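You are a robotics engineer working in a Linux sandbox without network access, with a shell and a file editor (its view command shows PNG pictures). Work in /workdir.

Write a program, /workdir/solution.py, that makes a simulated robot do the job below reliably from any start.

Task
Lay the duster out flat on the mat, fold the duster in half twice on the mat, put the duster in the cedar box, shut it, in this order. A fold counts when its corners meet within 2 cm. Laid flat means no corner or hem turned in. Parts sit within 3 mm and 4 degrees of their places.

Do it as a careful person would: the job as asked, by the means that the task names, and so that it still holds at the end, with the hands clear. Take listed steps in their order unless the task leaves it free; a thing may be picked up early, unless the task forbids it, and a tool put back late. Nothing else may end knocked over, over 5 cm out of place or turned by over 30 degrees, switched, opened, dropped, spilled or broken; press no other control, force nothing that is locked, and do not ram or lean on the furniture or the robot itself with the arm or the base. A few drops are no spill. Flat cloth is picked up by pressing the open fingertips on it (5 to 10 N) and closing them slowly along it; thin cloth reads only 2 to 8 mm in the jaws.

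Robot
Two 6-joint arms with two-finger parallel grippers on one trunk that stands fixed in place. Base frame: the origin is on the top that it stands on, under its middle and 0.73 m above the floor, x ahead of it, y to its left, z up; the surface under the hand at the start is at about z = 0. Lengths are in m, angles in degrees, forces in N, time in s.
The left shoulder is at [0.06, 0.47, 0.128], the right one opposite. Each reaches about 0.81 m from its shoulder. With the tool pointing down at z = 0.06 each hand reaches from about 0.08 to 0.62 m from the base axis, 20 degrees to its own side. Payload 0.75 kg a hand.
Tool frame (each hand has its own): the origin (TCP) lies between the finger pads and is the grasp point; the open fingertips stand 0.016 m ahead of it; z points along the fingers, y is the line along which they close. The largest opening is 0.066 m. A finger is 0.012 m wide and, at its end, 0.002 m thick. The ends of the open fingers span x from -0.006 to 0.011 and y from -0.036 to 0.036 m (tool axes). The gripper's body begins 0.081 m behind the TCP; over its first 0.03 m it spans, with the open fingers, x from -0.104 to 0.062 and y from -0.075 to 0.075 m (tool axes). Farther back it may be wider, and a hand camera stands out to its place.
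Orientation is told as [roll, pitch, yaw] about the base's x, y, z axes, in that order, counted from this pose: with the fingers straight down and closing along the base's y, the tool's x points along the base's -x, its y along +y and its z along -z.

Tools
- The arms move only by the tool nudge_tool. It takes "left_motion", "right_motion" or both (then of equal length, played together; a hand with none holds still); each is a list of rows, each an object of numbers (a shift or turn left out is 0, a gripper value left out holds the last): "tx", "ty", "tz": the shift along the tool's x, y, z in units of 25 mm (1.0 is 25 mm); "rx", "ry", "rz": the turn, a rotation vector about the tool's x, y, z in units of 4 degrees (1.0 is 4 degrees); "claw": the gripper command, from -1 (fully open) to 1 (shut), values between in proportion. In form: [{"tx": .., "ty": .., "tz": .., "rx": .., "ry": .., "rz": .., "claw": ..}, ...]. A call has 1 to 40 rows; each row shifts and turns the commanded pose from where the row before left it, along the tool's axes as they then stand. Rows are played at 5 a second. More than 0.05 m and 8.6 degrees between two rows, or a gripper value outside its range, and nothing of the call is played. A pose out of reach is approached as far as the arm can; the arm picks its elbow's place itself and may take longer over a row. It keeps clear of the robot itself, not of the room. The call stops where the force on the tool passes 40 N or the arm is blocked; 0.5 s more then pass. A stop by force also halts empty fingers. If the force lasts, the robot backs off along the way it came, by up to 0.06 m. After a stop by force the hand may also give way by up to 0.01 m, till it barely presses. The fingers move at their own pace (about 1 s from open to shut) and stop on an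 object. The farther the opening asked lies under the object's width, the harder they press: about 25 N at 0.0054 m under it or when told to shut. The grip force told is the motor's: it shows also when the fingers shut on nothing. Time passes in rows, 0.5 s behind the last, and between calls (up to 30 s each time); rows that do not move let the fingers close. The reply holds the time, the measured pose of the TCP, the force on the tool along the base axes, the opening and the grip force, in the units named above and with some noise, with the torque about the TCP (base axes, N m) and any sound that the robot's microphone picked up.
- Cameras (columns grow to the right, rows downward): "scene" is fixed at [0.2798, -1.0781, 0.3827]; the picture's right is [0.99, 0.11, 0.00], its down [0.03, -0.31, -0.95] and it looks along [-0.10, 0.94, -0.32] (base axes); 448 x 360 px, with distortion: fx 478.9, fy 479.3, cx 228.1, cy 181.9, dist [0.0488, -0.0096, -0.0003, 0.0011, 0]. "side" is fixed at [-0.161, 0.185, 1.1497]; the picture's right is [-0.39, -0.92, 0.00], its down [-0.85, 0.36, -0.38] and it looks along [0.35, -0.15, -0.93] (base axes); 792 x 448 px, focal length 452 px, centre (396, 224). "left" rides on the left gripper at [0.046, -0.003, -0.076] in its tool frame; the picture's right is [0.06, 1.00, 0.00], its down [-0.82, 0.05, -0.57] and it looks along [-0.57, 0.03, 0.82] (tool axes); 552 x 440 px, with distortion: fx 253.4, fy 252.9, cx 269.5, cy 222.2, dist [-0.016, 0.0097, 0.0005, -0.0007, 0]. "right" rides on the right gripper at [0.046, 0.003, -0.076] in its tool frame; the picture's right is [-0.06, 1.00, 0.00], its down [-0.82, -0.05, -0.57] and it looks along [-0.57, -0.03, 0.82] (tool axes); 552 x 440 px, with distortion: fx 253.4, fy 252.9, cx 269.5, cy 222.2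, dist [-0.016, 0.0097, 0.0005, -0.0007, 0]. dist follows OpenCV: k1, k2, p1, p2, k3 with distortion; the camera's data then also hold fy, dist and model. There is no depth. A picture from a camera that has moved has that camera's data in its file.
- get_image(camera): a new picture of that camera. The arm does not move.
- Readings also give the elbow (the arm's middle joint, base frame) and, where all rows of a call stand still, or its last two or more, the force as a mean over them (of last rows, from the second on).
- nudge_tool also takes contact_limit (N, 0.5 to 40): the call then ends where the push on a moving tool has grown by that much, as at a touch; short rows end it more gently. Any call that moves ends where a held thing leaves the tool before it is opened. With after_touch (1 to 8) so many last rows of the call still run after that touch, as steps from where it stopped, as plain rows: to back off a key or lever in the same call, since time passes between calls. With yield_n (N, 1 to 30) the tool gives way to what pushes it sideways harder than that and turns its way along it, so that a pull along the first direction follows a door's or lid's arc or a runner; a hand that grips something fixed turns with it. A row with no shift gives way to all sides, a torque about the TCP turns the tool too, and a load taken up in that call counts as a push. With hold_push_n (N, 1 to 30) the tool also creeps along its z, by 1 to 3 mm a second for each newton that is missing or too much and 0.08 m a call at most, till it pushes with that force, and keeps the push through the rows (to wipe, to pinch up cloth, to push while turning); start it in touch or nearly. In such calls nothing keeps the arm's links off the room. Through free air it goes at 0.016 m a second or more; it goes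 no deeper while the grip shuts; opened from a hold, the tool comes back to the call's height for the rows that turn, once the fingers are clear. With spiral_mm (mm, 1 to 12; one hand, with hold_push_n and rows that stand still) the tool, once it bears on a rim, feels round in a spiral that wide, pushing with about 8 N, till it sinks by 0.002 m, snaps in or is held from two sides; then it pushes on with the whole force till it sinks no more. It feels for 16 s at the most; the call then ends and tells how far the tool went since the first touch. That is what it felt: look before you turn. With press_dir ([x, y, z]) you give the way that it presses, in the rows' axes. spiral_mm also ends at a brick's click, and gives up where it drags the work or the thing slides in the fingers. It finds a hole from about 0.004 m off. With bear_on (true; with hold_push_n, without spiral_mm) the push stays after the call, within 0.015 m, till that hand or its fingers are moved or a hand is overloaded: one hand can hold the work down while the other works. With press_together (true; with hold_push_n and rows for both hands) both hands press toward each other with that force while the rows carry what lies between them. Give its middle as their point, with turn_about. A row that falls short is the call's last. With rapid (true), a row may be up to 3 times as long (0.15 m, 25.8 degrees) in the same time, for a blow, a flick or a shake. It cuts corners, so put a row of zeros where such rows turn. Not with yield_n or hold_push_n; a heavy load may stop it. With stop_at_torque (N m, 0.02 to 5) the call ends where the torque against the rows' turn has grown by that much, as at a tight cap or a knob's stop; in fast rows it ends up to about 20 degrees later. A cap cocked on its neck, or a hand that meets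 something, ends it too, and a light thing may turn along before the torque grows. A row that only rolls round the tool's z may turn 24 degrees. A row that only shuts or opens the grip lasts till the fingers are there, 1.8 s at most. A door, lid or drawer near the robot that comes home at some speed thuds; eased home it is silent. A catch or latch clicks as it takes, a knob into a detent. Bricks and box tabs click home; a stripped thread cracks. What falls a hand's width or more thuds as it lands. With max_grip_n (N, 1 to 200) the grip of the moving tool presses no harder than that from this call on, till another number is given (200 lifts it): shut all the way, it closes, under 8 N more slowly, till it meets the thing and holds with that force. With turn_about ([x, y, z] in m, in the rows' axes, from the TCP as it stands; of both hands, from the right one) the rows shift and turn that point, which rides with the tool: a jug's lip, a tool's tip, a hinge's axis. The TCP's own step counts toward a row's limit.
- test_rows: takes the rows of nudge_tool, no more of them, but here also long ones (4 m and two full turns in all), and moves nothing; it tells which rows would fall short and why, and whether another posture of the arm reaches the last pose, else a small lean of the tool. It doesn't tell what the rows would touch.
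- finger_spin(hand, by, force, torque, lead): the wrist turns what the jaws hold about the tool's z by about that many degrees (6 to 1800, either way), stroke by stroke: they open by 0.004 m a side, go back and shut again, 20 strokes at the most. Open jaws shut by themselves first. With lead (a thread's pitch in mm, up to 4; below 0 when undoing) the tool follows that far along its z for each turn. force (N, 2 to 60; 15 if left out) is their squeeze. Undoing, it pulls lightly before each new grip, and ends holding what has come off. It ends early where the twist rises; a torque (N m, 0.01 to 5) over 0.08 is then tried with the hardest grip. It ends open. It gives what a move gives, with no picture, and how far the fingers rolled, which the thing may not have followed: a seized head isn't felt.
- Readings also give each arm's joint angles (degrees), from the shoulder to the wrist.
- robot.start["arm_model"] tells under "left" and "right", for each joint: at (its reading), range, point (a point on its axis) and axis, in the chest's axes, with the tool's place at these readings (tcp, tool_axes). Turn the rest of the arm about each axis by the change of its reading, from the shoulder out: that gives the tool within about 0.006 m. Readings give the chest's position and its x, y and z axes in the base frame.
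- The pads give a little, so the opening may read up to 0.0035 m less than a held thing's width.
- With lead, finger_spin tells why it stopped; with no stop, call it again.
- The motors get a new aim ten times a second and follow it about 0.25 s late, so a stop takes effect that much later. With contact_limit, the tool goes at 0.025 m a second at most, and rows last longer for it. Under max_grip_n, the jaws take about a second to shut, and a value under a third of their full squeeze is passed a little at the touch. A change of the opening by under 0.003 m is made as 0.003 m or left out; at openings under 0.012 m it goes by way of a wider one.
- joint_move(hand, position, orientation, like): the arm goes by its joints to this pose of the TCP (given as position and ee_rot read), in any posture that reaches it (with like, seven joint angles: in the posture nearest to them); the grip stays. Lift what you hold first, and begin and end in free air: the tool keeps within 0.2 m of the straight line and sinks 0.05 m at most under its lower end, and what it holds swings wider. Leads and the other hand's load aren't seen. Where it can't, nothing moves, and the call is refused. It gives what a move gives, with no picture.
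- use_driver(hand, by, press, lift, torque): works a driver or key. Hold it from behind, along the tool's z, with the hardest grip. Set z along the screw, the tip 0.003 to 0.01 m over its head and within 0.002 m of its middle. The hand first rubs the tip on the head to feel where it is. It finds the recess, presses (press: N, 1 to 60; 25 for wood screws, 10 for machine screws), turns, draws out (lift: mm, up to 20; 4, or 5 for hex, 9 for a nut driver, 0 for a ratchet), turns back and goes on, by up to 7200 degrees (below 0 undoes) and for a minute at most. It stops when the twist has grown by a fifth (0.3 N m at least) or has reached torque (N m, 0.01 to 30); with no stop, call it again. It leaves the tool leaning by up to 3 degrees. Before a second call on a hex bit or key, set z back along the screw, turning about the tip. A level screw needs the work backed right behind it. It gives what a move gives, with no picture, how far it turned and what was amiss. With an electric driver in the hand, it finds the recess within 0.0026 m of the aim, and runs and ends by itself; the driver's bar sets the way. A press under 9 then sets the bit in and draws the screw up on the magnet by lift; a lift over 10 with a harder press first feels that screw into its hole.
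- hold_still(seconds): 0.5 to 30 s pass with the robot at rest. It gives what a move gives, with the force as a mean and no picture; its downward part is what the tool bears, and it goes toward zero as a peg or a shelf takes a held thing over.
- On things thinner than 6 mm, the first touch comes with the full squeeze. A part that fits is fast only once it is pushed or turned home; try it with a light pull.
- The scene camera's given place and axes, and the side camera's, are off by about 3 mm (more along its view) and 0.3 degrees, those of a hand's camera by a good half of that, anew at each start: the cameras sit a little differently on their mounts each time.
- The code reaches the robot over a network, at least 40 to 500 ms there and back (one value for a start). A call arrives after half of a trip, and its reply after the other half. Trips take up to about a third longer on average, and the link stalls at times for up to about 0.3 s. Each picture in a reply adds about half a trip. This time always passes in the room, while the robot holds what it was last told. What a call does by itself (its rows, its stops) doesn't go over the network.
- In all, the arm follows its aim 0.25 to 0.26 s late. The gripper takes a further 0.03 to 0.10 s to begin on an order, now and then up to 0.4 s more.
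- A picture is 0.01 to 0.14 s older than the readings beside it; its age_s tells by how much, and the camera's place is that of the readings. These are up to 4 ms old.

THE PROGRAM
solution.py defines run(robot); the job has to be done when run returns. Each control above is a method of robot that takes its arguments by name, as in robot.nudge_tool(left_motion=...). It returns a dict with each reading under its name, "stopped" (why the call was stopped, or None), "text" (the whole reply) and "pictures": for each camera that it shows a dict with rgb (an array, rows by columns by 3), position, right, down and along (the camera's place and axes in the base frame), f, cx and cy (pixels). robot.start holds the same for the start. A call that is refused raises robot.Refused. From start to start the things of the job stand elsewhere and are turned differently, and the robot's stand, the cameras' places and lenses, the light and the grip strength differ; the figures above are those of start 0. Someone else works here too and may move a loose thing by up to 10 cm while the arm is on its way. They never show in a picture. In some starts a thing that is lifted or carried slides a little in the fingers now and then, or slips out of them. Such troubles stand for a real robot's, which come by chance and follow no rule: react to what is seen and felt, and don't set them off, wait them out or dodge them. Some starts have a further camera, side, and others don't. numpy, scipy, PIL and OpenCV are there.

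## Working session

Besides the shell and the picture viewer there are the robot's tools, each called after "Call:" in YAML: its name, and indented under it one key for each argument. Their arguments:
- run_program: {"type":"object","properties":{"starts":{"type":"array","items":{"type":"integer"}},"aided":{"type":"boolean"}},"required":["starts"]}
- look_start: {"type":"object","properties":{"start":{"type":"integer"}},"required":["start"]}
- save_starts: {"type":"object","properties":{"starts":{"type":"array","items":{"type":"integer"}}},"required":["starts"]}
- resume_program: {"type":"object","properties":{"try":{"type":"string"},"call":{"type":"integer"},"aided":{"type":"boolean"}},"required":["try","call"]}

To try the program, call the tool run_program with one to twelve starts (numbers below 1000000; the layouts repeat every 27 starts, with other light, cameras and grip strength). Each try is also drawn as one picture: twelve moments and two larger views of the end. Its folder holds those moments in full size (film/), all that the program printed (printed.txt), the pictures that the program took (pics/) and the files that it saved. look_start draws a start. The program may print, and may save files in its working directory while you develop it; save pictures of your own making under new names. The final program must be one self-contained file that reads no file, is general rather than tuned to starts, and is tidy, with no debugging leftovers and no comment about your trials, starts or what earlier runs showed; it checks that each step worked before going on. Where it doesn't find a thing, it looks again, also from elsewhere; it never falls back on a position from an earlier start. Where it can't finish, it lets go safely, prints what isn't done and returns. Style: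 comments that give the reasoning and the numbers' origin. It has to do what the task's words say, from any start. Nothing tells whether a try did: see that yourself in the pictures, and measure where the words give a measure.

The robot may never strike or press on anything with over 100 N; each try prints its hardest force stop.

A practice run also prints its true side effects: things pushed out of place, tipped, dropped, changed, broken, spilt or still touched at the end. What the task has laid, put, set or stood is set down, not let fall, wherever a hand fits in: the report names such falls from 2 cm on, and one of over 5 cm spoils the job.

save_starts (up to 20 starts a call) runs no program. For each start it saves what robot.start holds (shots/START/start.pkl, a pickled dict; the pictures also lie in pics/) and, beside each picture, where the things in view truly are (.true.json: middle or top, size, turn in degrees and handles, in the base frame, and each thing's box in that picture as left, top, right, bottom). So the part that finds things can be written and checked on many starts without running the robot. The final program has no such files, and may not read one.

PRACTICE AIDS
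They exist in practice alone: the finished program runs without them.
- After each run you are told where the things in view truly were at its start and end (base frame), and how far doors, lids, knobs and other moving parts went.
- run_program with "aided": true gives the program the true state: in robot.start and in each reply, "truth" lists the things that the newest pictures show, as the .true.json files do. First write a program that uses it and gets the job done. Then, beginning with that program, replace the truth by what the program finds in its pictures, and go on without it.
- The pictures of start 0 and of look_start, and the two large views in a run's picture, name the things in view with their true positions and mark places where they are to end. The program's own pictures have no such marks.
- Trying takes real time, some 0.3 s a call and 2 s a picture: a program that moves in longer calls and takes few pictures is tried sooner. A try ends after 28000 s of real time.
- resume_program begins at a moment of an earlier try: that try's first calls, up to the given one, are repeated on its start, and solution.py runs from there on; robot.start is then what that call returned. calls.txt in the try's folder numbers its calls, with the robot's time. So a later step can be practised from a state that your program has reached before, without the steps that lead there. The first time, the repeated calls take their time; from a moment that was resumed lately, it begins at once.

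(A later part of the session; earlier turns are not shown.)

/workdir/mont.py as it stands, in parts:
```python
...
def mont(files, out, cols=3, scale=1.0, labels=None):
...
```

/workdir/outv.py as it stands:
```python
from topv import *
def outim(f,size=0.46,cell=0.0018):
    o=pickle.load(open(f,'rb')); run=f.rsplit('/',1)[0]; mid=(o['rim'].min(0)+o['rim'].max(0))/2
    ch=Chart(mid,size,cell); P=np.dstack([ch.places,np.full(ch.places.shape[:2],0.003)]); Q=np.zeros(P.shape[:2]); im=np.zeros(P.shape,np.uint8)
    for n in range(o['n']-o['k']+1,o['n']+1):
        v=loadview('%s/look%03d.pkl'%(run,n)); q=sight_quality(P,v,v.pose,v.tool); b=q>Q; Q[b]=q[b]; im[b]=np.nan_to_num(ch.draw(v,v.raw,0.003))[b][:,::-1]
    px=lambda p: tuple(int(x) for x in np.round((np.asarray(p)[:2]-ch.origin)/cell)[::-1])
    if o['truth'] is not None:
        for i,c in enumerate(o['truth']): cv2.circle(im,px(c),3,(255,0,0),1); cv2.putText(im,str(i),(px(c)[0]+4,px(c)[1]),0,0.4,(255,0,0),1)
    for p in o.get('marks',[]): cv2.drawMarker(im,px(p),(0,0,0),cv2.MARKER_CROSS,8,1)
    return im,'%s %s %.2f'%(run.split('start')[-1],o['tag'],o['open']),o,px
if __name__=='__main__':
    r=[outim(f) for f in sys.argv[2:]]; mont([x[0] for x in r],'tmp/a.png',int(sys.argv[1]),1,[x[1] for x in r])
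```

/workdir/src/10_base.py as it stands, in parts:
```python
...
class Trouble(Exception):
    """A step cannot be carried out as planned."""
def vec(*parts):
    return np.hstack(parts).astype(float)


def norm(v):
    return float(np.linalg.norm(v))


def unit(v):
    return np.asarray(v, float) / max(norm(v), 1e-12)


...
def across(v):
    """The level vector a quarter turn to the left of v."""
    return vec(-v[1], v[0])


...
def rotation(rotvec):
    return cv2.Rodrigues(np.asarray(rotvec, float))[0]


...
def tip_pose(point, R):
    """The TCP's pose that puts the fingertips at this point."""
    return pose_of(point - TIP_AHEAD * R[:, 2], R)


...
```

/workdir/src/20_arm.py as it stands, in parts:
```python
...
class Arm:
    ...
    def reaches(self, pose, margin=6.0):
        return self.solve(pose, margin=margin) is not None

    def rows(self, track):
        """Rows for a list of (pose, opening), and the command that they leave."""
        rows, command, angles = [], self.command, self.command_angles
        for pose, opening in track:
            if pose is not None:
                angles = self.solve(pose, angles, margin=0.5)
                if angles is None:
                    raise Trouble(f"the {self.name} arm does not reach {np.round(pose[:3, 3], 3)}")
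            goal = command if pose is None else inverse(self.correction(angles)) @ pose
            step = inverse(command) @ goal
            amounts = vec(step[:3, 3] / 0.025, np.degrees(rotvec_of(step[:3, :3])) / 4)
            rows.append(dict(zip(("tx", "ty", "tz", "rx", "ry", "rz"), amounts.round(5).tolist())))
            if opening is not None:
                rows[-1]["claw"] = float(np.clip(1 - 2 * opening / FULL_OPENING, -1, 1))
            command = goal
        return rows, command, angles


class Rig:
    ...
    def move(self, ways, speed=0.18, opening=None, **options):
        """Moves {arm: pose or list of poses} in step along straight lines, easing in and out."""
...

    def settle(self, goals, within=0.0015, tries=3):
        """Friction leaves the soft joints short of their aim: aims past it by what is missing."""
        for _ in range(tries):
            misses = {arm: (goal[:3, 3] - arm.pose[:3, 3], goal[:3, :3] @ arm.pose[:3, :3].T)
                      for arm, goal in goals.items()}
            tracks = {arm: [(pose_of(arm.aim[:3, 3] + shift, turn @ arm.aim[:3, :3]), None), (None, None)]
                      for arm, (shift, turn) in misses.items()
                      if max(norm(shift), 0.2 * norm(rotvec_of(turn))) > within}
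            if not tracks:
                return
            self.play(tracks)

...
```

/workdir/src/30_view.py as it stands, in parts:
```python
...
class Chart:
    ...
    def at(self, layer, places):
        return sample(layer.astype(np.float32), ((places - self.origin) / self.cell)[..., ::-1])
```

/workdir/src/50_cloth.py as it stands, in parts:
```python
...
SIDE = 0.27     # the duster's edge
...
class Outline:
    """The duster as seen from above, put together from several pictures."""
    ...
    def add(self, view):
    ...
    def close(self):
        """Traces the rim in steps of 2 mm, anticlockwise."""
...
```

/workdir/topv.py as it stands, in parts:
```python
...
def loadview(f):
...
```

Call:
run_program:
  starts: [0,1,2,3,4,5,6,7,8,9,10,11]
  aided: true

```text
start 0: the program crashed; ended at 166 s after 75 calls; force stops 0; side effects: none; picture: runs/029_start0/film.png
truly, at the start (base frame, m): duster middle [0.336, -0.489, 0.015], its own corners [[0.339, -0.611, 0.025], [0.289, -0.561, 0.018], [0.284, -0.347, 0.003], [0.419, -0.525, 0.023]], 36% lying open; mat top [0.158, -0.131, 0.0], turned 90.0 degrees; duster box top [0.288, 0.204, 0.017], turned -180.0 degrees; cedar lid middle [0.04, 0.225, 0.027], turned -79.0 degrees; cedar box middle [0.288, 0.204, 0.035], turned -90.0 degrees; cedar box job board middle [0.183, 0.204, 0.006], turned -90.0 degrees
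truly, at the end (base frame, m): duster middle [0.258, -0.152, 0.008], its own corners [[0.362, -0.319, 0.005], [0.219, -0.155, 0.001], [0.243, 0.051, 0.012], [0.246, -0.179, 0.001]], 42% lying open; mat top [0.158, -0.131, 0.0], turned 90.0 degrees; duster box top [0.288, 0.204, 0.017], turned -180.0 degrees; cedar lid middle [0.04, 0.225, 0.027], turned -79.0 degrees; cedar box middle [0.288, 0.204, 0.035], turned -90.0 degrees; cedar box job board middle [0.183, 0.204, 0.006], turned -90.0 degrees
Traceback (most recent call last):
  File "solution.py", line 814, in run
    o=outline(spy,rig,vec(0.25,-0.15),'b%d'%rnd)
  File "solution.py", line 784, in outline
    rig.move({R:best_view(R,spy.lastview,wanted)},speed=0.24,opening=0.066); spy.tag='%s.%d'%(tag,i); v=rig.look(R); o.add(v); wanted=o.unseen()
    ~~~~~~~~^^^^^^^^^^^^^^^^^^^^^^^^^^^^^^^^^^^^^^^^^^^^^^^^^^^^^^^^^^^^^^^
  File "solution.py", line 263, in move
    steps = [inverse(way[leg]) @ way[leg + 1] for way in ways.values()]
             ~~~~~~~~~~~~~~~~~~^~~~~~~~~~~~~~
ValueError: matmul: Input operand 1 does not have enough dimensions (has 0, gufunc core with signature (n?,k),(k,m?)->(n?,m?) requires 1)

start 1: the program crashed; ended at 61 s after 29 calls; force stops 0; side effects: duster is still touched; picture: runs/029_start1/film.png
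truly, at the start (base frame, m): duster middle [0.312, -0.491, 0.015], its own corners [[0.369, -0.597, 0.02], [0.293, -0.578, 0.011], [0.278, -0.372, 0.007], [0.392, -0.494, 0.021]], 30% lying open; mat top [0.158, -0.131, 0.0], turned 90.0 degrees; duster box top [0.288, 0.204, 0.017], turned -180.0 degrees; cedar lid middle [0.063, 0.204, 0.027], turned -90.0 degrees; cedar box middle [0.288, 0.204, 0.035], turned -90.0 degrees; cedar box job board middle [0.183, 0.204, 0.006], turned -90.0 degrees
truly, at the end (base frame, m): duster middle [0.314, -0.488, 0.014], its own corners [[0.37, -0.597, 0.018], [0.292, -0.578, 0.01], [0.269, -0.357, 0.002], [0.395, -0.491, 0.015]], 28% lying open; mat top [0.158, -0.131, 0.0], turned 90.0 degrees; duster box top [0.288, 0.204, 0.017], turned -180.0 degrees; cedar lid middle [0.063, 0.204, 0.027], turned -90.0 degrees; cedar box middle [0.288, 0.204, 0.035], turned -90.0 degrees; cedar box job board middle [0.183, 0.204, 0.006], turned -90.0 degrees
Traceback (most recent call last):
  File "solution.py", line 810, in run
    rig.move({R:ways},speed=0.2); rig.play({R:[(None,None)]*3}); shot(spy)
    ~~~~~~~~^^^^^^^^^^^^^^^^^^^^
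  File "solution.py", line 274, in move
    return self.play(tracks, **options)
           ~~~~~~~~~^^^^^^^^^^^^^^^^^^^
  File "solution.py", line 246, in play
    plans = {arm: arm.rows(track[first:first + self.MOST_ROWS]) for arm, track in tracks.items()}
                  ~~~~~~~~^^^^^^^^^^^^^^^^^^^^^^^^^^^^^^^^^^^^^
  File "solution.py", line 208, in rows
    raise Trouble(f"the {self.name} arm does not reach {np.round(pose[:3, 3], 3)}")
<run_path>.Trouble: the right arm does not reach [ 0.28  -0.44   0.406]

start 2: the program crashed; ended at 59 s after 29 calls; force stops 0; side effects: duster is still touched; picture: runs/029_start2/film.png
truly, at the start (base frame, m): duster middle [0.329, -0.473, 0.015], its own corners [[0.402, -0.538, 0.001], [0.339, -0.585, 0.001], [0.266, -0.367, 0.001], [0.412, -0.475, 0.01]], 36% lying open; mat top [0.158, -0.131, 0.0], turned 90.0 degrees; duster box top [0.288, 0.204, 0.017], turned -180.0 degrees; cedar lid middle [0.063, 0.204, 0.027], turned -90.0 degrees; cedar box middle [0.288, 0.204, 0.035], turned -90.0 degrees; cedar box job board middle [0.183, 0.204, 0.006], turned -90.0 degrees
truly, at the end (base frame, m): duster middle [0.329, -0.469, 0.013], its own corners [[0.402, -0.538, 0.001], [0.338, -0.585, 0.001], [0.278, -0.386, 0.014], [0.408, -0.467, 0.016]], 36% lying open; mat top [0.158, -0.131, 0.0], turned 90.0 degrees; duster box top [0.288, 0.204, 0.017], turned -180.0 degrees; cedar lid middle [0.063, 0.204, 0.027], turned -90.0 degrees; cedar box middle [0.288, 0.204, 0.035], turned -90.0 degrees; cedar box job board middle [0.183, 0.204, 0.006], turned -90.0 degrees; shoe dryer leaflet middle [0.499, -0.476, -0.207], turned -180.0 degrees
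Traceback (most recent call last):
  File "solution.py", line 810, in run
    rig.move({R:ways},speed=0.2); rig.play({R:[(None,None)]*3}); shot(spy)
    ~~~~~~~~^^^^^^^^^^^^^^^^^^^^
  File "solution.py", line 274, in move
    return self.play(tracks, **options)
           ~~~~~~~~~^^^^^^^^^^^^^^^^^^^
  File "solution.py", line 246, in play
    plans = {arm: arm.rows(track[first:first + self.MOST_ROWS]) for arm, track in tracks.items()}
                  ~~~~~~~~^^^^^^^^^^^^^^^^^^^^^^^^^^^^^^^^^^^^^
  File "solution.py", line 208, in rows
    raise Trouble(f"the {self.name} arm does not reach {np.round(pose[:3, 3], 3)}")
<run_path>.Trouble: the right arm does not reach [ 0.28  -0.44   0.405]

start 3: the program crashed; ended at 57 s after 29 calls; force stops 0; side effects: duster is still touched; picture: runs/029_start3/film.png
truly, at the start (base frame, m): duster middle [0.256, -0.436, 0.015], its own corners [[0.297, -0.559, 0.019], [0.223, -0.532, 0.011], [0.224, -0.326, 0.001], [0.337, -0.433, 0.005]], 37% lying open; mat top [0.158, -0.131, 0.0], turned 90.0 degrees; duster box top [0.288, 0.204, 0.017], turned -180.0 degrees; cedar lid middle [0.058, 0.235, 0.027], turned 170.0 degrees; cedar box middle [0.288, 0.204, 0.035], turned -90.0 degrees; cedar box job board middle [0.183, 0.204, 0.006], turned -90.0 degrees
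truly, at the end (base frame, m): duster middle [0.259, -0.43, 0.013], its own corners [[0.295, -0.558, 0.022], [0.222, -0.53, 0.006], [0.208, -0.287, 0.008], [0.356, -0.38, 0.001]], 36% lying open; mat top [0.158, -0.131, 0.0], turned 90.0 degrees; duster box top [0.288, 0.204, 0.017], turned -180.0 degrees; cedar lid middle [0.058, 0.235, 0.027], turned 170.0 degrees; cedar box middle [0.288, 0.204, 0.035], turned -90.0 degrees; cedar box job board middle [0.183, 0.204, 0.006], turned -90.0 degrees; shoe dryer leaflet middle [0.499, -0.476, -0.207], turned -180.0 degrees
Traceback (most recent call last):
  File "solution.py", line 810, in run
    rig.move({R:ways},speed=0.2); rig.play({R:[(None,None)]*3}); shot(spy)
    ~~~~~~~~^^^^^^^^^^^^^^^^^^^^
  File "solution.py", line 274, in move
    return self.play(tracks, **options)
           ~~~~~~~~~^^^^^^^^^^^^^^^^^^^
  File "solution.py", line 246, in play
    plans = {arm: arm.rows(track[first:first + self.MOST_ROWS]) for arm, track in tracks.items()}
                  ~~~~~~~~^^^^^^^^^^^^^^^^^^^^^^^^^^^^^^^^^^^^^
  File "solution.py", line 208, in rows
    raise Trouble(f"the {self.name} arm does not reach {np.round(pose[:3, 3], 3)}")
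<run_path>.Trouble: the right arm does not reach [ 0.28  -0.44   0.406]

start 4: the program crashed; ended at 95 s after 40 calls; force stops 0; side effects: none; picture: runs/029_start4/film.png
truly, at the start (base frame, m): duster middle [0.315, -0.477, 0.016], its own corners [[0.343, -0.598, 0.016], [0.271, -0.555, 0.014], [0.281, -0.35, 0.001], [0.397, -0.494, 0.014]], 36% lying open; mat top [0.158, -0.131, 0.0], turned 90.0 degrees; duster box top [0.288, 0.204, 0.017], turned -180.0 degrees; cedar lid middle [0.063, 0.204, 0.027], turned -90.0 degrees; cedar box middle [0.288, 0.204, 0.035], turned -90.0 degrees; cedar box job board middle [0.183, 0.204, 0.006], turned -90.0 degrees
truly, at the end (base frame, m): duster middle [0.25, -0.054, 0.01], its own corners [[0.293, -0.19, 0.002], [0.266, -0.134, 0.006], [0.298, -0.034, 0.033], [0.187, -0.099, 0.03]], 29% lying open; mat top [0.158, -0.131, 0.0], turned 90.0 degrees; duster box top [0.288, 0.204, 0.017], turned -180.0 degrees; cedar lid middle [0.063, 0.204, 0.027], turned -90.0 degrees; cedar box middle [0.288, 0.204, 0.035], turned -90.0 degrees; cedar box job board middle [0.183, 0.204, 0.006], turned -90.0 degrees
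Traceback (most recent call last):
  File "solution.py", line 814, in run
    o=outline(spy,rig,vec(0.25,-0.15),'b%d'%rnd)
  File "solution.py", line 784, in outline
    rig.move({R:best_view(R,spy.lastview,wanted)},speed=0.24,opening=0.066); spy.tag='%s.%d'%(tag,i); v=rig.look(R); o.add(v); wanted=o.unseen()
    ~~~~~~~~^^^^^^^^^^^^^^^^^^^^^^^^^^^^^^^^^^^^^^^^^^^^^^^^^^^^^^^^^^^^^^^
  File "solution.py", line 263, in move
    steps = [inverse(way[leg]) @ way[leg + 1] for way in ways.values()]
             ~~~~~~~~~~~~~~~~~~^~~~~~~~~~~~~~
ValueError: matmul: Input operand 1 does not have enough dimensions (has 0, gufunc core with signature (n?,k),(k,m?)->(n?,m?) requires 1)

start 5: the program crashed; ended at 61 s after 28 calls; force stops 0; side effects: duster is still touched; picture: runs/029_start5/film.png
truly, at the start (base frame, m): duster middle [0.269, -0.467, 0.017], its own corners [[0.33, -0.558, 0.006], [0.255, -0.539, 0.025], [0.195, -0.348, 0.003], [0.332, -0.5, 0.007]], 30% lying open; mat top [0.158, -0.131, 0.0], turned 90.0 degrees; duster box top [0.288, 0.204, 0.017], turned -180.0 degrees; cedar lid middle [0.063, 0.204, 0.027], turned -90.0 degrees; cedar box middle [0.288, 0.204, 0.035], turned -90.0 degrees; cedar box job board middle [0.183, 0.204, 0.006], turned -90.0 degrees
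truly, at the end (base frame, m): duster middle [0.27, -0.462, 0.016], its own corners [[0.33, -0.559, 0.006], [0.253, -0.541, 0.023], [0.209, -0.374, 0.001], [0.334, -0.498, 0.009]], 29% lying open; mat top [0.158, -0.131, 0.0], turned 90.0 degrees; duster box top [0.288, 0.204, 0.017], turned -180.0 degrees; cedar lid middle [0.063, 0.204, 0.027], turned -90.0 degrees; cedar box middle [0.288, 0.204, 0.035], turned -90.0 degrees; cedar box job board middle [0.183, 0.204, 0.006], turned -90.0 degrees
Traceback (most recent call last):
  File "solution.py", line 810, in run
    rig.move({R:ways},speed=0.2); rig.play({R:[(None,None)]*3}); shot(spy)
    ~~~~~~~~^^^^^^^^^^^^^^^^^^^^
  File "solution.py", line 274, in move
    return self.play(tracks, **options)
           ~~~~~~~~~^^^^^^^^^^^^^^^^^^^
  File "solution.py", line 246, in play
    plans = {arm: arm.rows(track[first:first + self.MOST_ROWS]) for arm, track in tracks.items()}
                  ~~~~~~~~^^^^^^^^^^^^^^^^^^^^^^^^^^^^^^^^^^^^^
  File "solution.py", line 208, in rows
    raise Trouble(f"the {self.name} arm does not reach {np.round(pose[:3, 3], 3)}")
<run_path>.Trouble: the right arm does not reach [ 0.28  -0.44   0.406]

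start 6: the program crashed; ended at 57 s after 29 calls; force stops 0; side effects: duster is still touched; picture: runs/029_start6/film.png
truly, at the start (base frame, m): duster middle [0.362, -0.477, 0.016], its own corners [[0.387, -0.596, 0.019], [0.314, -0.568, 0.001], [0.321, -0.334, 0.002], [0.436, -0.508, 0.023]], 36% lying open; mat top [0.158, -0.131, 0.0], turned 90.0 degrees; duster box top [0.288, 0.204, 0.017], turned -180.0 degrees; cedar lid middle [0.063, 0.204, 0.027], turned -90.0 degrees; cedar box middle [0.288, 0.204, 0.035], turned -90.0 degrees; cedar box job board middle [0.183, 0.204, 0.006], turned -90.0 degrees
truly, at the end (base frame, m): duster middle [0.365, -0.474, 0.015], its own corners [[0.387, -0.596, 0.019], [0.312, -0.569, 0.001], [0.321, -0.339, 0.026], [0.433, -0.506, 0.026]], 33% lying open; mat top [0.158, -0.131, 0.0], turned 90.0 degrees; duster box top [0.288, 0.204, 0.017], turned -180.0 degrees; cedar lid middle [0.063, 0.204, 0.027], turned -90.0 degrees; cedar box middle [0.288, 0.204, 0.035], turned -90.0 degrees; cedar box job board middle [0.183, 0.204, 0.006], turned -90.0 degrees
Traceback (most recent call last):
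  File "solution.py", line 810, in run
    rig.move({R:ways},speed=0.2); rig.play({R:[(None,None)]*3}); shot(spy)
    ~~~~~~~~^^^^^^^^^^^^^^^^^^^^
  File "solution.py", line 274, in move
    return self.play(tracks, **options)
           ~~~~~~~~~^^^^^^^^^^^^^^^^^^^
  File "solution.py", line 246, in play
    plans = {arm: arm.rows(track[first:first + self.MOST_ROWS]) for arm, track in tracks.items()}
                  ~~~~~~~~^^^^^^^^^^^^^^^^^^^^^^^^^^^^^^^^^^^^^
  File "solution.py", line 208, in rows
    raise Trouble(f"the {self.name} arm does not reach {np.round(pose[:3, 3], 3)}")
<run_path>.Trouble: the right arm does not reach [ 0.28  -0.44   0.406]

start 7: the program crashed; ended at 93 s after 42 calls; force stops 0; side effects: none; picture: runs/029_start7/film.png
truly, at the start (base frame, m): duster middle [0.351, -0.476, 0.016], its own corners [[0.375, -0.588, 0.01], [0.303, -0.555, 0.001], [0.333, -0.337, 0.002], [0.419, -0.521, 0.001]], 33% lying open; mat top [0.158, -0.131, 0.0], turned 90.0 degrees; duster box top [0.288, 0.204, 0.017], turned -180.0 degrees; cedar lid middle [0.063, 0.204, 0.027], turned -90.0 degrees; cedar box middle [0.288, 0.204, 0.035], turned -90.0 degrees; cedar box job board middle [0.183, 0.204, 0.006], turned -90.0 degrees
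truly, at the end (base frame, m): duster middle [0.234, -0.067, 0.008], its own corners [[0.195, -0.232, 0.001], [0.38, -0.075, 0.001], [0.238, -0.031, 0.033], [0.273, -0.128, 0.003]], 53% lying open; mat top [0.158, -0.131, 0.0], turned 90.0 degrees; duster box top [0.288, 0.204, 0.017], turned -180.0 degrees; cedar lid middle [0.063, 0.204, 0.027], turned -90.0 degrees; cedar box middle [0.288, 0.204, 0.035], turned -90.0 degrees; cedar box job board middle [0.183, 0.204, 0.006], turned -90.0 degrees
Traceback (most recent call last):
  File "solution.py", line 814, in run
    o=outline(spy,rig,vec(0.25,-0.15),'b%d'%rnd)
  File "solution.py", line 784, in outline
    rig.move({R:best_view(R,spy.lastview,wanted)},speed=0.24,opening=0.066); spy.tag='%s.%d'%(tag,i); v=rig.look(R); o.add(v); wanted=o.unseen()
    ~~~~~~~~^^^^^^^^^^^^^^^^^^^^^^^^^^^^^^^^^^^^^^^^^^^^^^^^^^^^^^^^^^^^^^^
  File "solution.py", line 263, in move
    steps = [inverse(way[leg]) @ way[leg + 1] for way in ways.values()]
             ~~~~~~~~~~~~~~~~~~^~~~~~~~~~~~~~
ValueError: matmul: Input operand 1 does not have enough dimensions (has 0, gufunc core with signature (n?,k),(k,m?)->(n?,m?) requires 1)

start 8: the program crashed; ended at 63 s after 29 calls; force stops 0; side effects: duster is still touched; picture: runs/029_start8/film.png
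truly, at the start (base frame, m): duster middle [0.274, -0.461, 0.017], its own corners [[0.328, -0.56, 0.017], [0.246, -0.534, 0.019], [0.228, -0.346, 0.001], [0.35, -0.488, 0.007]], 29% lying open; mat top [0.158, -0.131, 0.0], turned 90.0 degrees; duster box top [0.288, 0.204, 0.017], turned -180.0 degrees; cedar lid middle [0.063, 0.204, 0.027], turned -90.0 degrees; cedar box middle [0.288, 0.204, 0.035], turned -90.0 degrees; cedar box job board middle [0.183, 0.204, 0.006], turned -90.0 degrees
truly, at the end (base frame, m): duster middle [0.274, -0.455, 0.016], its own corners [[0.327, -0.56, 0.018], [0.247, -0.535, 0.018], [0.231, -0.361, 0.004], [0.36, -0.467, 0.03]], 28% lying open; mat top [0.158, -0.131, 0.0], turned 90.0 degrees; duster box top [0.288, 0.204, 0.017], turned -180.0 degrees; cedar lid middle [0.063, 0.204, 0.027], turned -90.0 degrees; cedar box middle [0.288, 0.204, 0.035], turned -90.0 degrees; cedar box job board middle [0.183, 0.204, 0.006], turned -90.0 degrees; shoe dryer leaflet middle [0.499, -0.476, -0.207], turned -180.0 degrees
Traceback (most recent call last):
  File "solution.py", line 810, in run
    rig.move({R:ways},speed=0.2); rig.play({R:[(None,None)]*3}); shot(spy)
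    ~~~~~~~~^^^^^^^^^^^^^^^^^^^^
  File "solution.py", line 274, in move
    return self.play(tracks, **options)
           ~~~~~~~~~^^^^^^^^^^^^^^^^^^^
  File "solution.py", line 246, in play
    plans = {arm: arm.rows(track[first:first + self.MOST_ROWS]) for arm, track in tracks.items()}
                  ~~~~~~~~^^^^^^^^^^^^^^^^^^^^^^^^^^^^^^^^^^^^^
  File "solution.py", line 208, in rows
    raise Trouble(f"the {self.name} arm does not reach {np.round(pose[:3, 3], 3)}")
<run_path>.Trouble: the right arm does not reach [ 0.28  -0.44   0.406]

start 9: the program crashed; ended at 133 s after 56 calls; force stops 0; side effects: none; picture: runs/029_start9/film.png
truly, at the start (base frame, m): duster middle [0.342, -0.465, 0.016], its own corners [[0.372, -0.58, 0.001], [0.302, -0.533, 0.019], [0.314, -0.334, 0.001], [0.422, -0.498, 0.019]], 34% lying open; mat top [0.158, -0.131, 0.0], turned 90.0 degrees; duster box top [0.288, 0.204, 0.017], turned -180.0 degrees; cedar lid middle [0.061, 0.214, 0.027], turned -170.0 degrees; cedar box middle [0.288, 0.204, 0.035], turned -90.0 degrees; cedar box job board middle [0.183, 0.204, 0.006], turned -90.0 degrees
truly, at the end (base frame, m): duster middle [0.263, -0.128, 0.012], its own corners [[0.25, 0.053, 0.001], [0.249, -0.151, 0.017], [0.337, -0.279, 0.026], [0.264, -0.154, 0.001]], 41% lying open; mat top [0.158, -0.131, 0.0], turned 90.0 degrees; duster box top [0.288, 0.204, 0.017], turned -180.0 degrees; cedar lid middle [0.061, 0.214, 0.027], turned -170.0 degrees; cedar box middle [0.288, 0.204, 0.035], turned -90.0 degrees; cedar box job board middle [0.183, 0.204, 0.006], turned -90.0 degrees
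Traceback (most recent call last):
  File "solution.py", line 814, in run
    o=outline(spy,rig,vec(0.25,-0.15),'b%d'%rnd)
  File "solution.py", line 784, in outline
    rig.move({R:best_view(R,spy.lastview,wanted)},speed=0.24,opening=0.066); spy.tag='%s.%d'%(tag,i); v=rig.look(R); o.add(v); wanted=o.unseen()
    ~~~~~~~~^^^^^^^^^^^^^^^^^^^^^^^^^^^^^^^^^^^^^^^^^^^^^^^^^^^^^^^^^^^^^^^
  File "solution.py", line 263, in move
    steps = [inverse(way[leg]) @ way[leg + 1] for way in ways.values()]
             ~~~~~~~~~~~~~~~~~~^~~~~~~~~~~~~~
ValueError: matmul: Input operand 1 does not have enough dimensions (has 0, gufunc core with signature (n?,k),(k,m?)->(n?,m?) requires 1)

start 10: the program crashed; ended at 74 s after 29 calls; force stops 0; side effects: duster is still touched; picture: runs/029_start10/film.png
truly, at the start (base frame, m): duster middle [0.309, -0.472, 0.016], its own corners [[0.397, -0.526, 0.001], [0.317, -0.566, 0.006], [0.237, -0.391, 0.001], [0.382, -0.445, 0.026]], 35% lying open; mat top [0.158, -0.131, 0.0], turned 90.0 degrees; duster box top [0.288, 0.204, 0.017], turned -180.0 degrees; cedar lid middle [0.063, 0.204, 0.027], turned -90.0 degrees; cedar box middle [0.288, 0.204, 0.035], turned -90.0 degrees
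truly, at the end (base frame, m): duster middle [0.309, -0.467, 0.013], its own corners [[0.396, -0.528, 0.001], [0.316, -0.566, 0.009], [0.233, -0.377, 0.001], [0.368, -0.403, 0.004]], 33% lying open; mat top [0.158, -0.131, 0.0], turned 90.0 degrees; duster box top [0.288, 0.204, 0.017], turned -180.0 degrees; cedar lid middle [0.063, 0.204, 0.027], turned -90.0 degrees; cedar box middle [0.288, 0.204, 0.035], turned -90.0 degrees; cedar box job board middle [0.183, 0.204, 0.006], turned -90.0 degrees
Traceback (most recent call last):
  File "solution.py", line 810, in run
    rig.move({R:ways},speed=0.2); rig.play({R:[(None,None)]*3}); shot(spy)
    ~~~~~~~~^^^^^^^^^^^^^^^^^^^^
  File "solution.py", line 274, in move
    return self.play(tracks, **options)
           ~~~~~~~~~^^^^^^^^^^^^^^^^^^^
  File "solution.py", line 246, in play
    plans = {arm: arm.rows(track[first:first + self.MOST_ROWS]) for arm, track in tracks.items()}
                  ~~~~~~~~^^^^^^^^^^^^^^^^^^^^^^^^^^^^^^^^^^^^^
  File "solution.py", line 208, in rows
    raise Trouble(f"the {self.name} arm does not reach {np.round(pose[:3, 3], 3)}")
<run_path>.Trouble: the right arm does not reach [ 0.28  -0.44   0.406]

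start 11: the program crashed; ended at 83 s after 42 calls; force stops 0; side effects: none; picture: runs/029_start11/film.png
truly, at the start (base frame, m): duster middle [0.321, -0.462, 0.014], its own corners [[0.391, -0.529, 0.002], [0.306, -0.563, 0.009], [0.26, -0.354, 0.001], [0.405, -0.44, 0.008]], 39% lying open; mat top [0.158, -0.131, 0.0], turned 90.0 degrees; duster box top [0.288, 0.204, 0.017], turned -180.0 degrees; cedar lid middle [0.063, 0.204, 0.027], turned -90.0 degrees; cedar box middle [0.288, 0.204, 0.035], turned -90.0 degrees; cedar box job board middle [0.183, 0.204, 0.006], turned -90.0 degrees
truly, at the end (base frame, m): duster middle [0.244, -0.072, 0.011], its own corners [[0.272, -0.203, 0.001], [0.185, -0.184, 0.001], [0.259, 0.017, 0.001], [0.355, -0.044, 0.001]], 44% lying open; mat top [0.158, -0.131, 0.0], turned 90.0 degrees; duster box top [0.288, 0.204, 0.017], turned -180.0 degrees; cedar lid middle [0.063, 0.204, 0.027], turned -90.0 degrees; cedar box middle [0.288, 0.204, 0.035], turned -90.0 degrees; cedar box job board middle [0.183, 0.204, 0.006], turned -90.0 degrees
Traceback (most recent call last):
  File "solution.py", line 814, in run
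    o=outline(spy,rig,vec(0.25,-0.15),'b%d'%rnd)
  File "solution.py", line 784, in outline
    rig.move({R:best_view(R,spy.lastview,wanted)},speed=0.24,opening=0.066); spy.tag='%s.%d'%(tag,i); v=rig.look(R); o.add(v); wanted=o.unseen()
    ~~~~~~~~^^^^^^^^^^^^^^^^^^^^^^^^^^^^^^^^^^^^^^^^^^^^^^^^^^^^^^^^^^^^^^^
  File "solution.py", line 263, in move
    steps = [inverse(way[leg]) @ way[leg + 1] for way in ways.values()]
             ~~~~~~~~~~~~~~~~~~^~~~~~~~~~~~~~
ValueError: matmul: Input operand 1 does not have enough dimensions (has 0, gufunc core with signature (n?,k),(k,m?)->(n?,m?) requires 1)
```

```bash
cd /workdir; for s in 0 1 2 3 4 5 6 7 8 9 10 11; do echo $s $(grep -E "^HELD|^OUTL" runs/029_start$s/log.txt | cut -c1-40); done; python3 outv.py 6 $(for s in 0 3 6 9 1 4 7 10; do ls runs/029_start$s/out*.pkl | tail -n +2; done)
```

```text
0 OUTLINE a 1 views open 0.37 cpu 0.3 HELD 0.0029 0.042 OUTLINE b0 2 views open 0.47 cpu 0.5 HELD 0.0026 0.042 OUTLINE b1 2 views open 0.39 cpu 0.5 HELD 0.0026 0.042
1 OUTLINE a 1 views open 0.30 cpu 0.3 HELD 0.0043 0.042
2 OUTLINE a 1 views open 0.37 cpu 0.3 HELD 0.0023 0.042
3 OUTLINE a 1 views open 0.37 cpu 0.3 HELD 0.0028 0.042
4 OUTLINE a 1 views open 0.37 cpu 0.3 HELD 0.0024 0.042
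5 OUTLINE a 1 views open 0.29 cpu 0.4 HELD 0.0022 0.042
6 OUTLINE a 1 views open 0.38 cpu 0.3 HELD 0.0025 0.042
7 OUTLINE a 2 views open 0.33 cpu 0.5 HELD 0.0039 0.042
8 OUTLINE a 1 views open 0.30 cpu 0.3 HELD 0.0022 0.042
9 OUTLINE a 1 views open 0.36 cpu 0.3 HELD 0.0023 0.042 OUTLINE b0 1 views open 0.37 cpu 0.4 HELD 0.0043 0.042
10 OUTLINE a 1 views open 0.37 cpu 0.3 HELD 0.004 0.042
11 OUTLINE a 1 views open 0.38 cpu 0.3 HELD 0.0031 0.042
```

View /workdir/tmp/a.png

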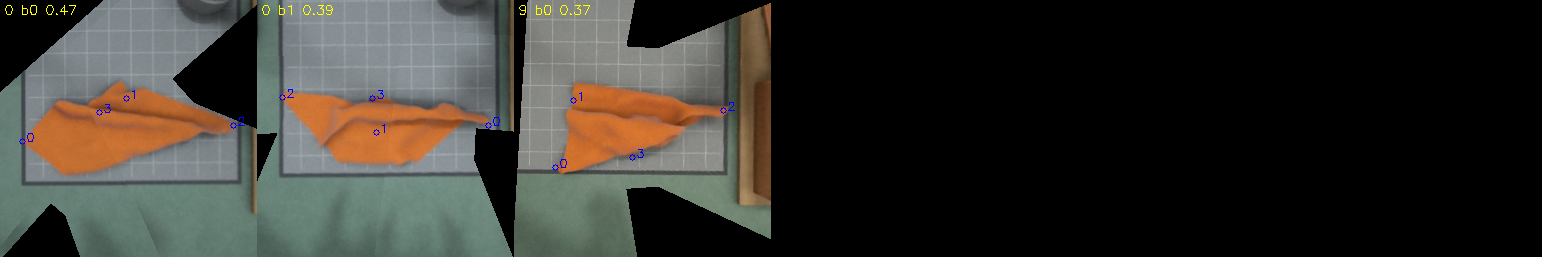

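```bash
cd /workdir && python3 - <<'P'
s=open('src/20_arm.py').read()
s=s.replace('''    def rows(self, track):''','''    def toward(self, point, R):
        """The fingertips at this point, leaning outward from R as far as the reach calls for."""
        axis = -vec(across(unit((point - self.shoulder)[:2])), 0)
        for lean in range(0, 58, 3):
            pose = tip_pose(point, rotation(axis * np.radians(lean)) @ R)
            if self.reaches(pose):
                return pose
        raise Trouble(f"the {self.name} arm does not reach {np.round(point, 3)}")

    def rows(self, track):''')
s=s.replace('''    def settle(self, goals''','''    def follow(self, stages, **options):
        """Moves through a list of {arm: pose}."""
        return self.move({arm: [stage[arm] for stage in stages] for arm in stages[0]}, **options)

    def allows(self, stages):
        """Whether the arms get through a list of {arm: pose} without meeting the robot itself."""
        try:
            motions = {arm.name + "_motion": arm.rows([(stage[arm], None) for stage in stages])[0]
                       for arm in stages[0]}
            text = self.robot.test_rows(**motions)["text"]
        except (Trouble, self.robot.Refused):
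            return False
        return "short" not in text

    def settle(self, goals''')
open('src/20_arm.py','w').write(s)
s=open('src/50_cloth.py').read()
s+='''
    def inside(self, places):
        """How far these places lie inside the rim."""
        return self.chart.at(self.depth, np.asarray(places, float))

    def arms_at(self, index, length):
        """The directions in which the rim runs on from a point, forward and backward."""
        steps = round(length / self.CELL)
        return [unit(self.rim[(index + by) % len(self.rim)] - self.rim[index]) for by in (steps, -steps)]

    def angles(self, length):
        """The inner angle at each point of the rim, between chords of this length."""
        ahead, behind = (np.roll(self.rim, by * round(length / self.CELL), 0) - self.rim for by in (-1, 1))
        return np.degrees(np.angle((behind @ [1, 1j]) / (ahead @ [1, 1j]))) % 360

    def corners(self):
        """The indices of the rim's outward corners."""
        angles = (self.angles(0.012) + self.angles(0.026)) / 2
        sharpest = angles == ndimage.minimum_filter1d(angles, 17, mode="wrap")
        return np.flatnonzero(sharpest & (angles < 150))

    def stretch_of_rim(self, first, last):
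        return self.rim[(first + np.arange((last - first) % len(self.rim) + 1)) % len(self.rim)]

    def hems(self):
        """Straight runs of the rim that may be whole hems, as (doubt, first index, last index)."""
        corners, angles, found = self.corners(), self.angles(0.026), []
        for first in corners:
            for last in corners:
                run = self.stretch_of_rim(first, last)
                length = norm(run[-1] - run[0])
                if not 0.6 * SIDE < length < 1.08 * SIDE or len(run) * self.CELL > 1.15 * length:
                    continue
                bow = np.abs((run - run[0]) @ across(unit(run[-1] - run[0]))).max()
                doubt = (abs(length - SIDE) / 0.025 + bow / 0.015
                         + np.abs(angles[[first, last]] - 90).sum() / 45)
                found.append((float(doubt), first, last))
        return sorted(found)
'''
open('src/50_cloth.py','w').write(s)
P
cat > t1.py <<'E'
from outv import *
def rebuild(f):
    o=pickle.load(open(f,'rb')); run=f.rsplit('/',1)[0]; O=Outline(o['rim'].mean(0),lambda p:p[...,1]>0.085)
    for n in range(o['n']-o['k']+1,o['n']+1): O.add(loadview('%s/look%03d.pkl'%(run,n)))
    return O.close()
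if __name__=='__main__':
  ims=[];labs=[]
  for s in range(12):
    f=sorted(glob.glob('runs/029_start%d/out*.pkl'%s))[0]; im,lab,o,px=outim(f,0.36,0.0014); O=rebuild(f)
    cs=O.corners(); a1,a2=O.angles(0.026),O.angles(0.07)
    for i in cs: cv2.putText(im,'%d/%d'%(a1[i],a2[i]),(px(O.rim[i])[0]-20,px(O.rim[i])[1]-4),0,0.35,(255,255,255),1); cv2.circle(im,px(O.rim[i]),2,(0,0,0),-1)
    ims.append(im);labs.append(lab)
  mont(ims,'tmp/a.png',6,1,labs)
E
python3 t1.py
```

```text
(no output)
```

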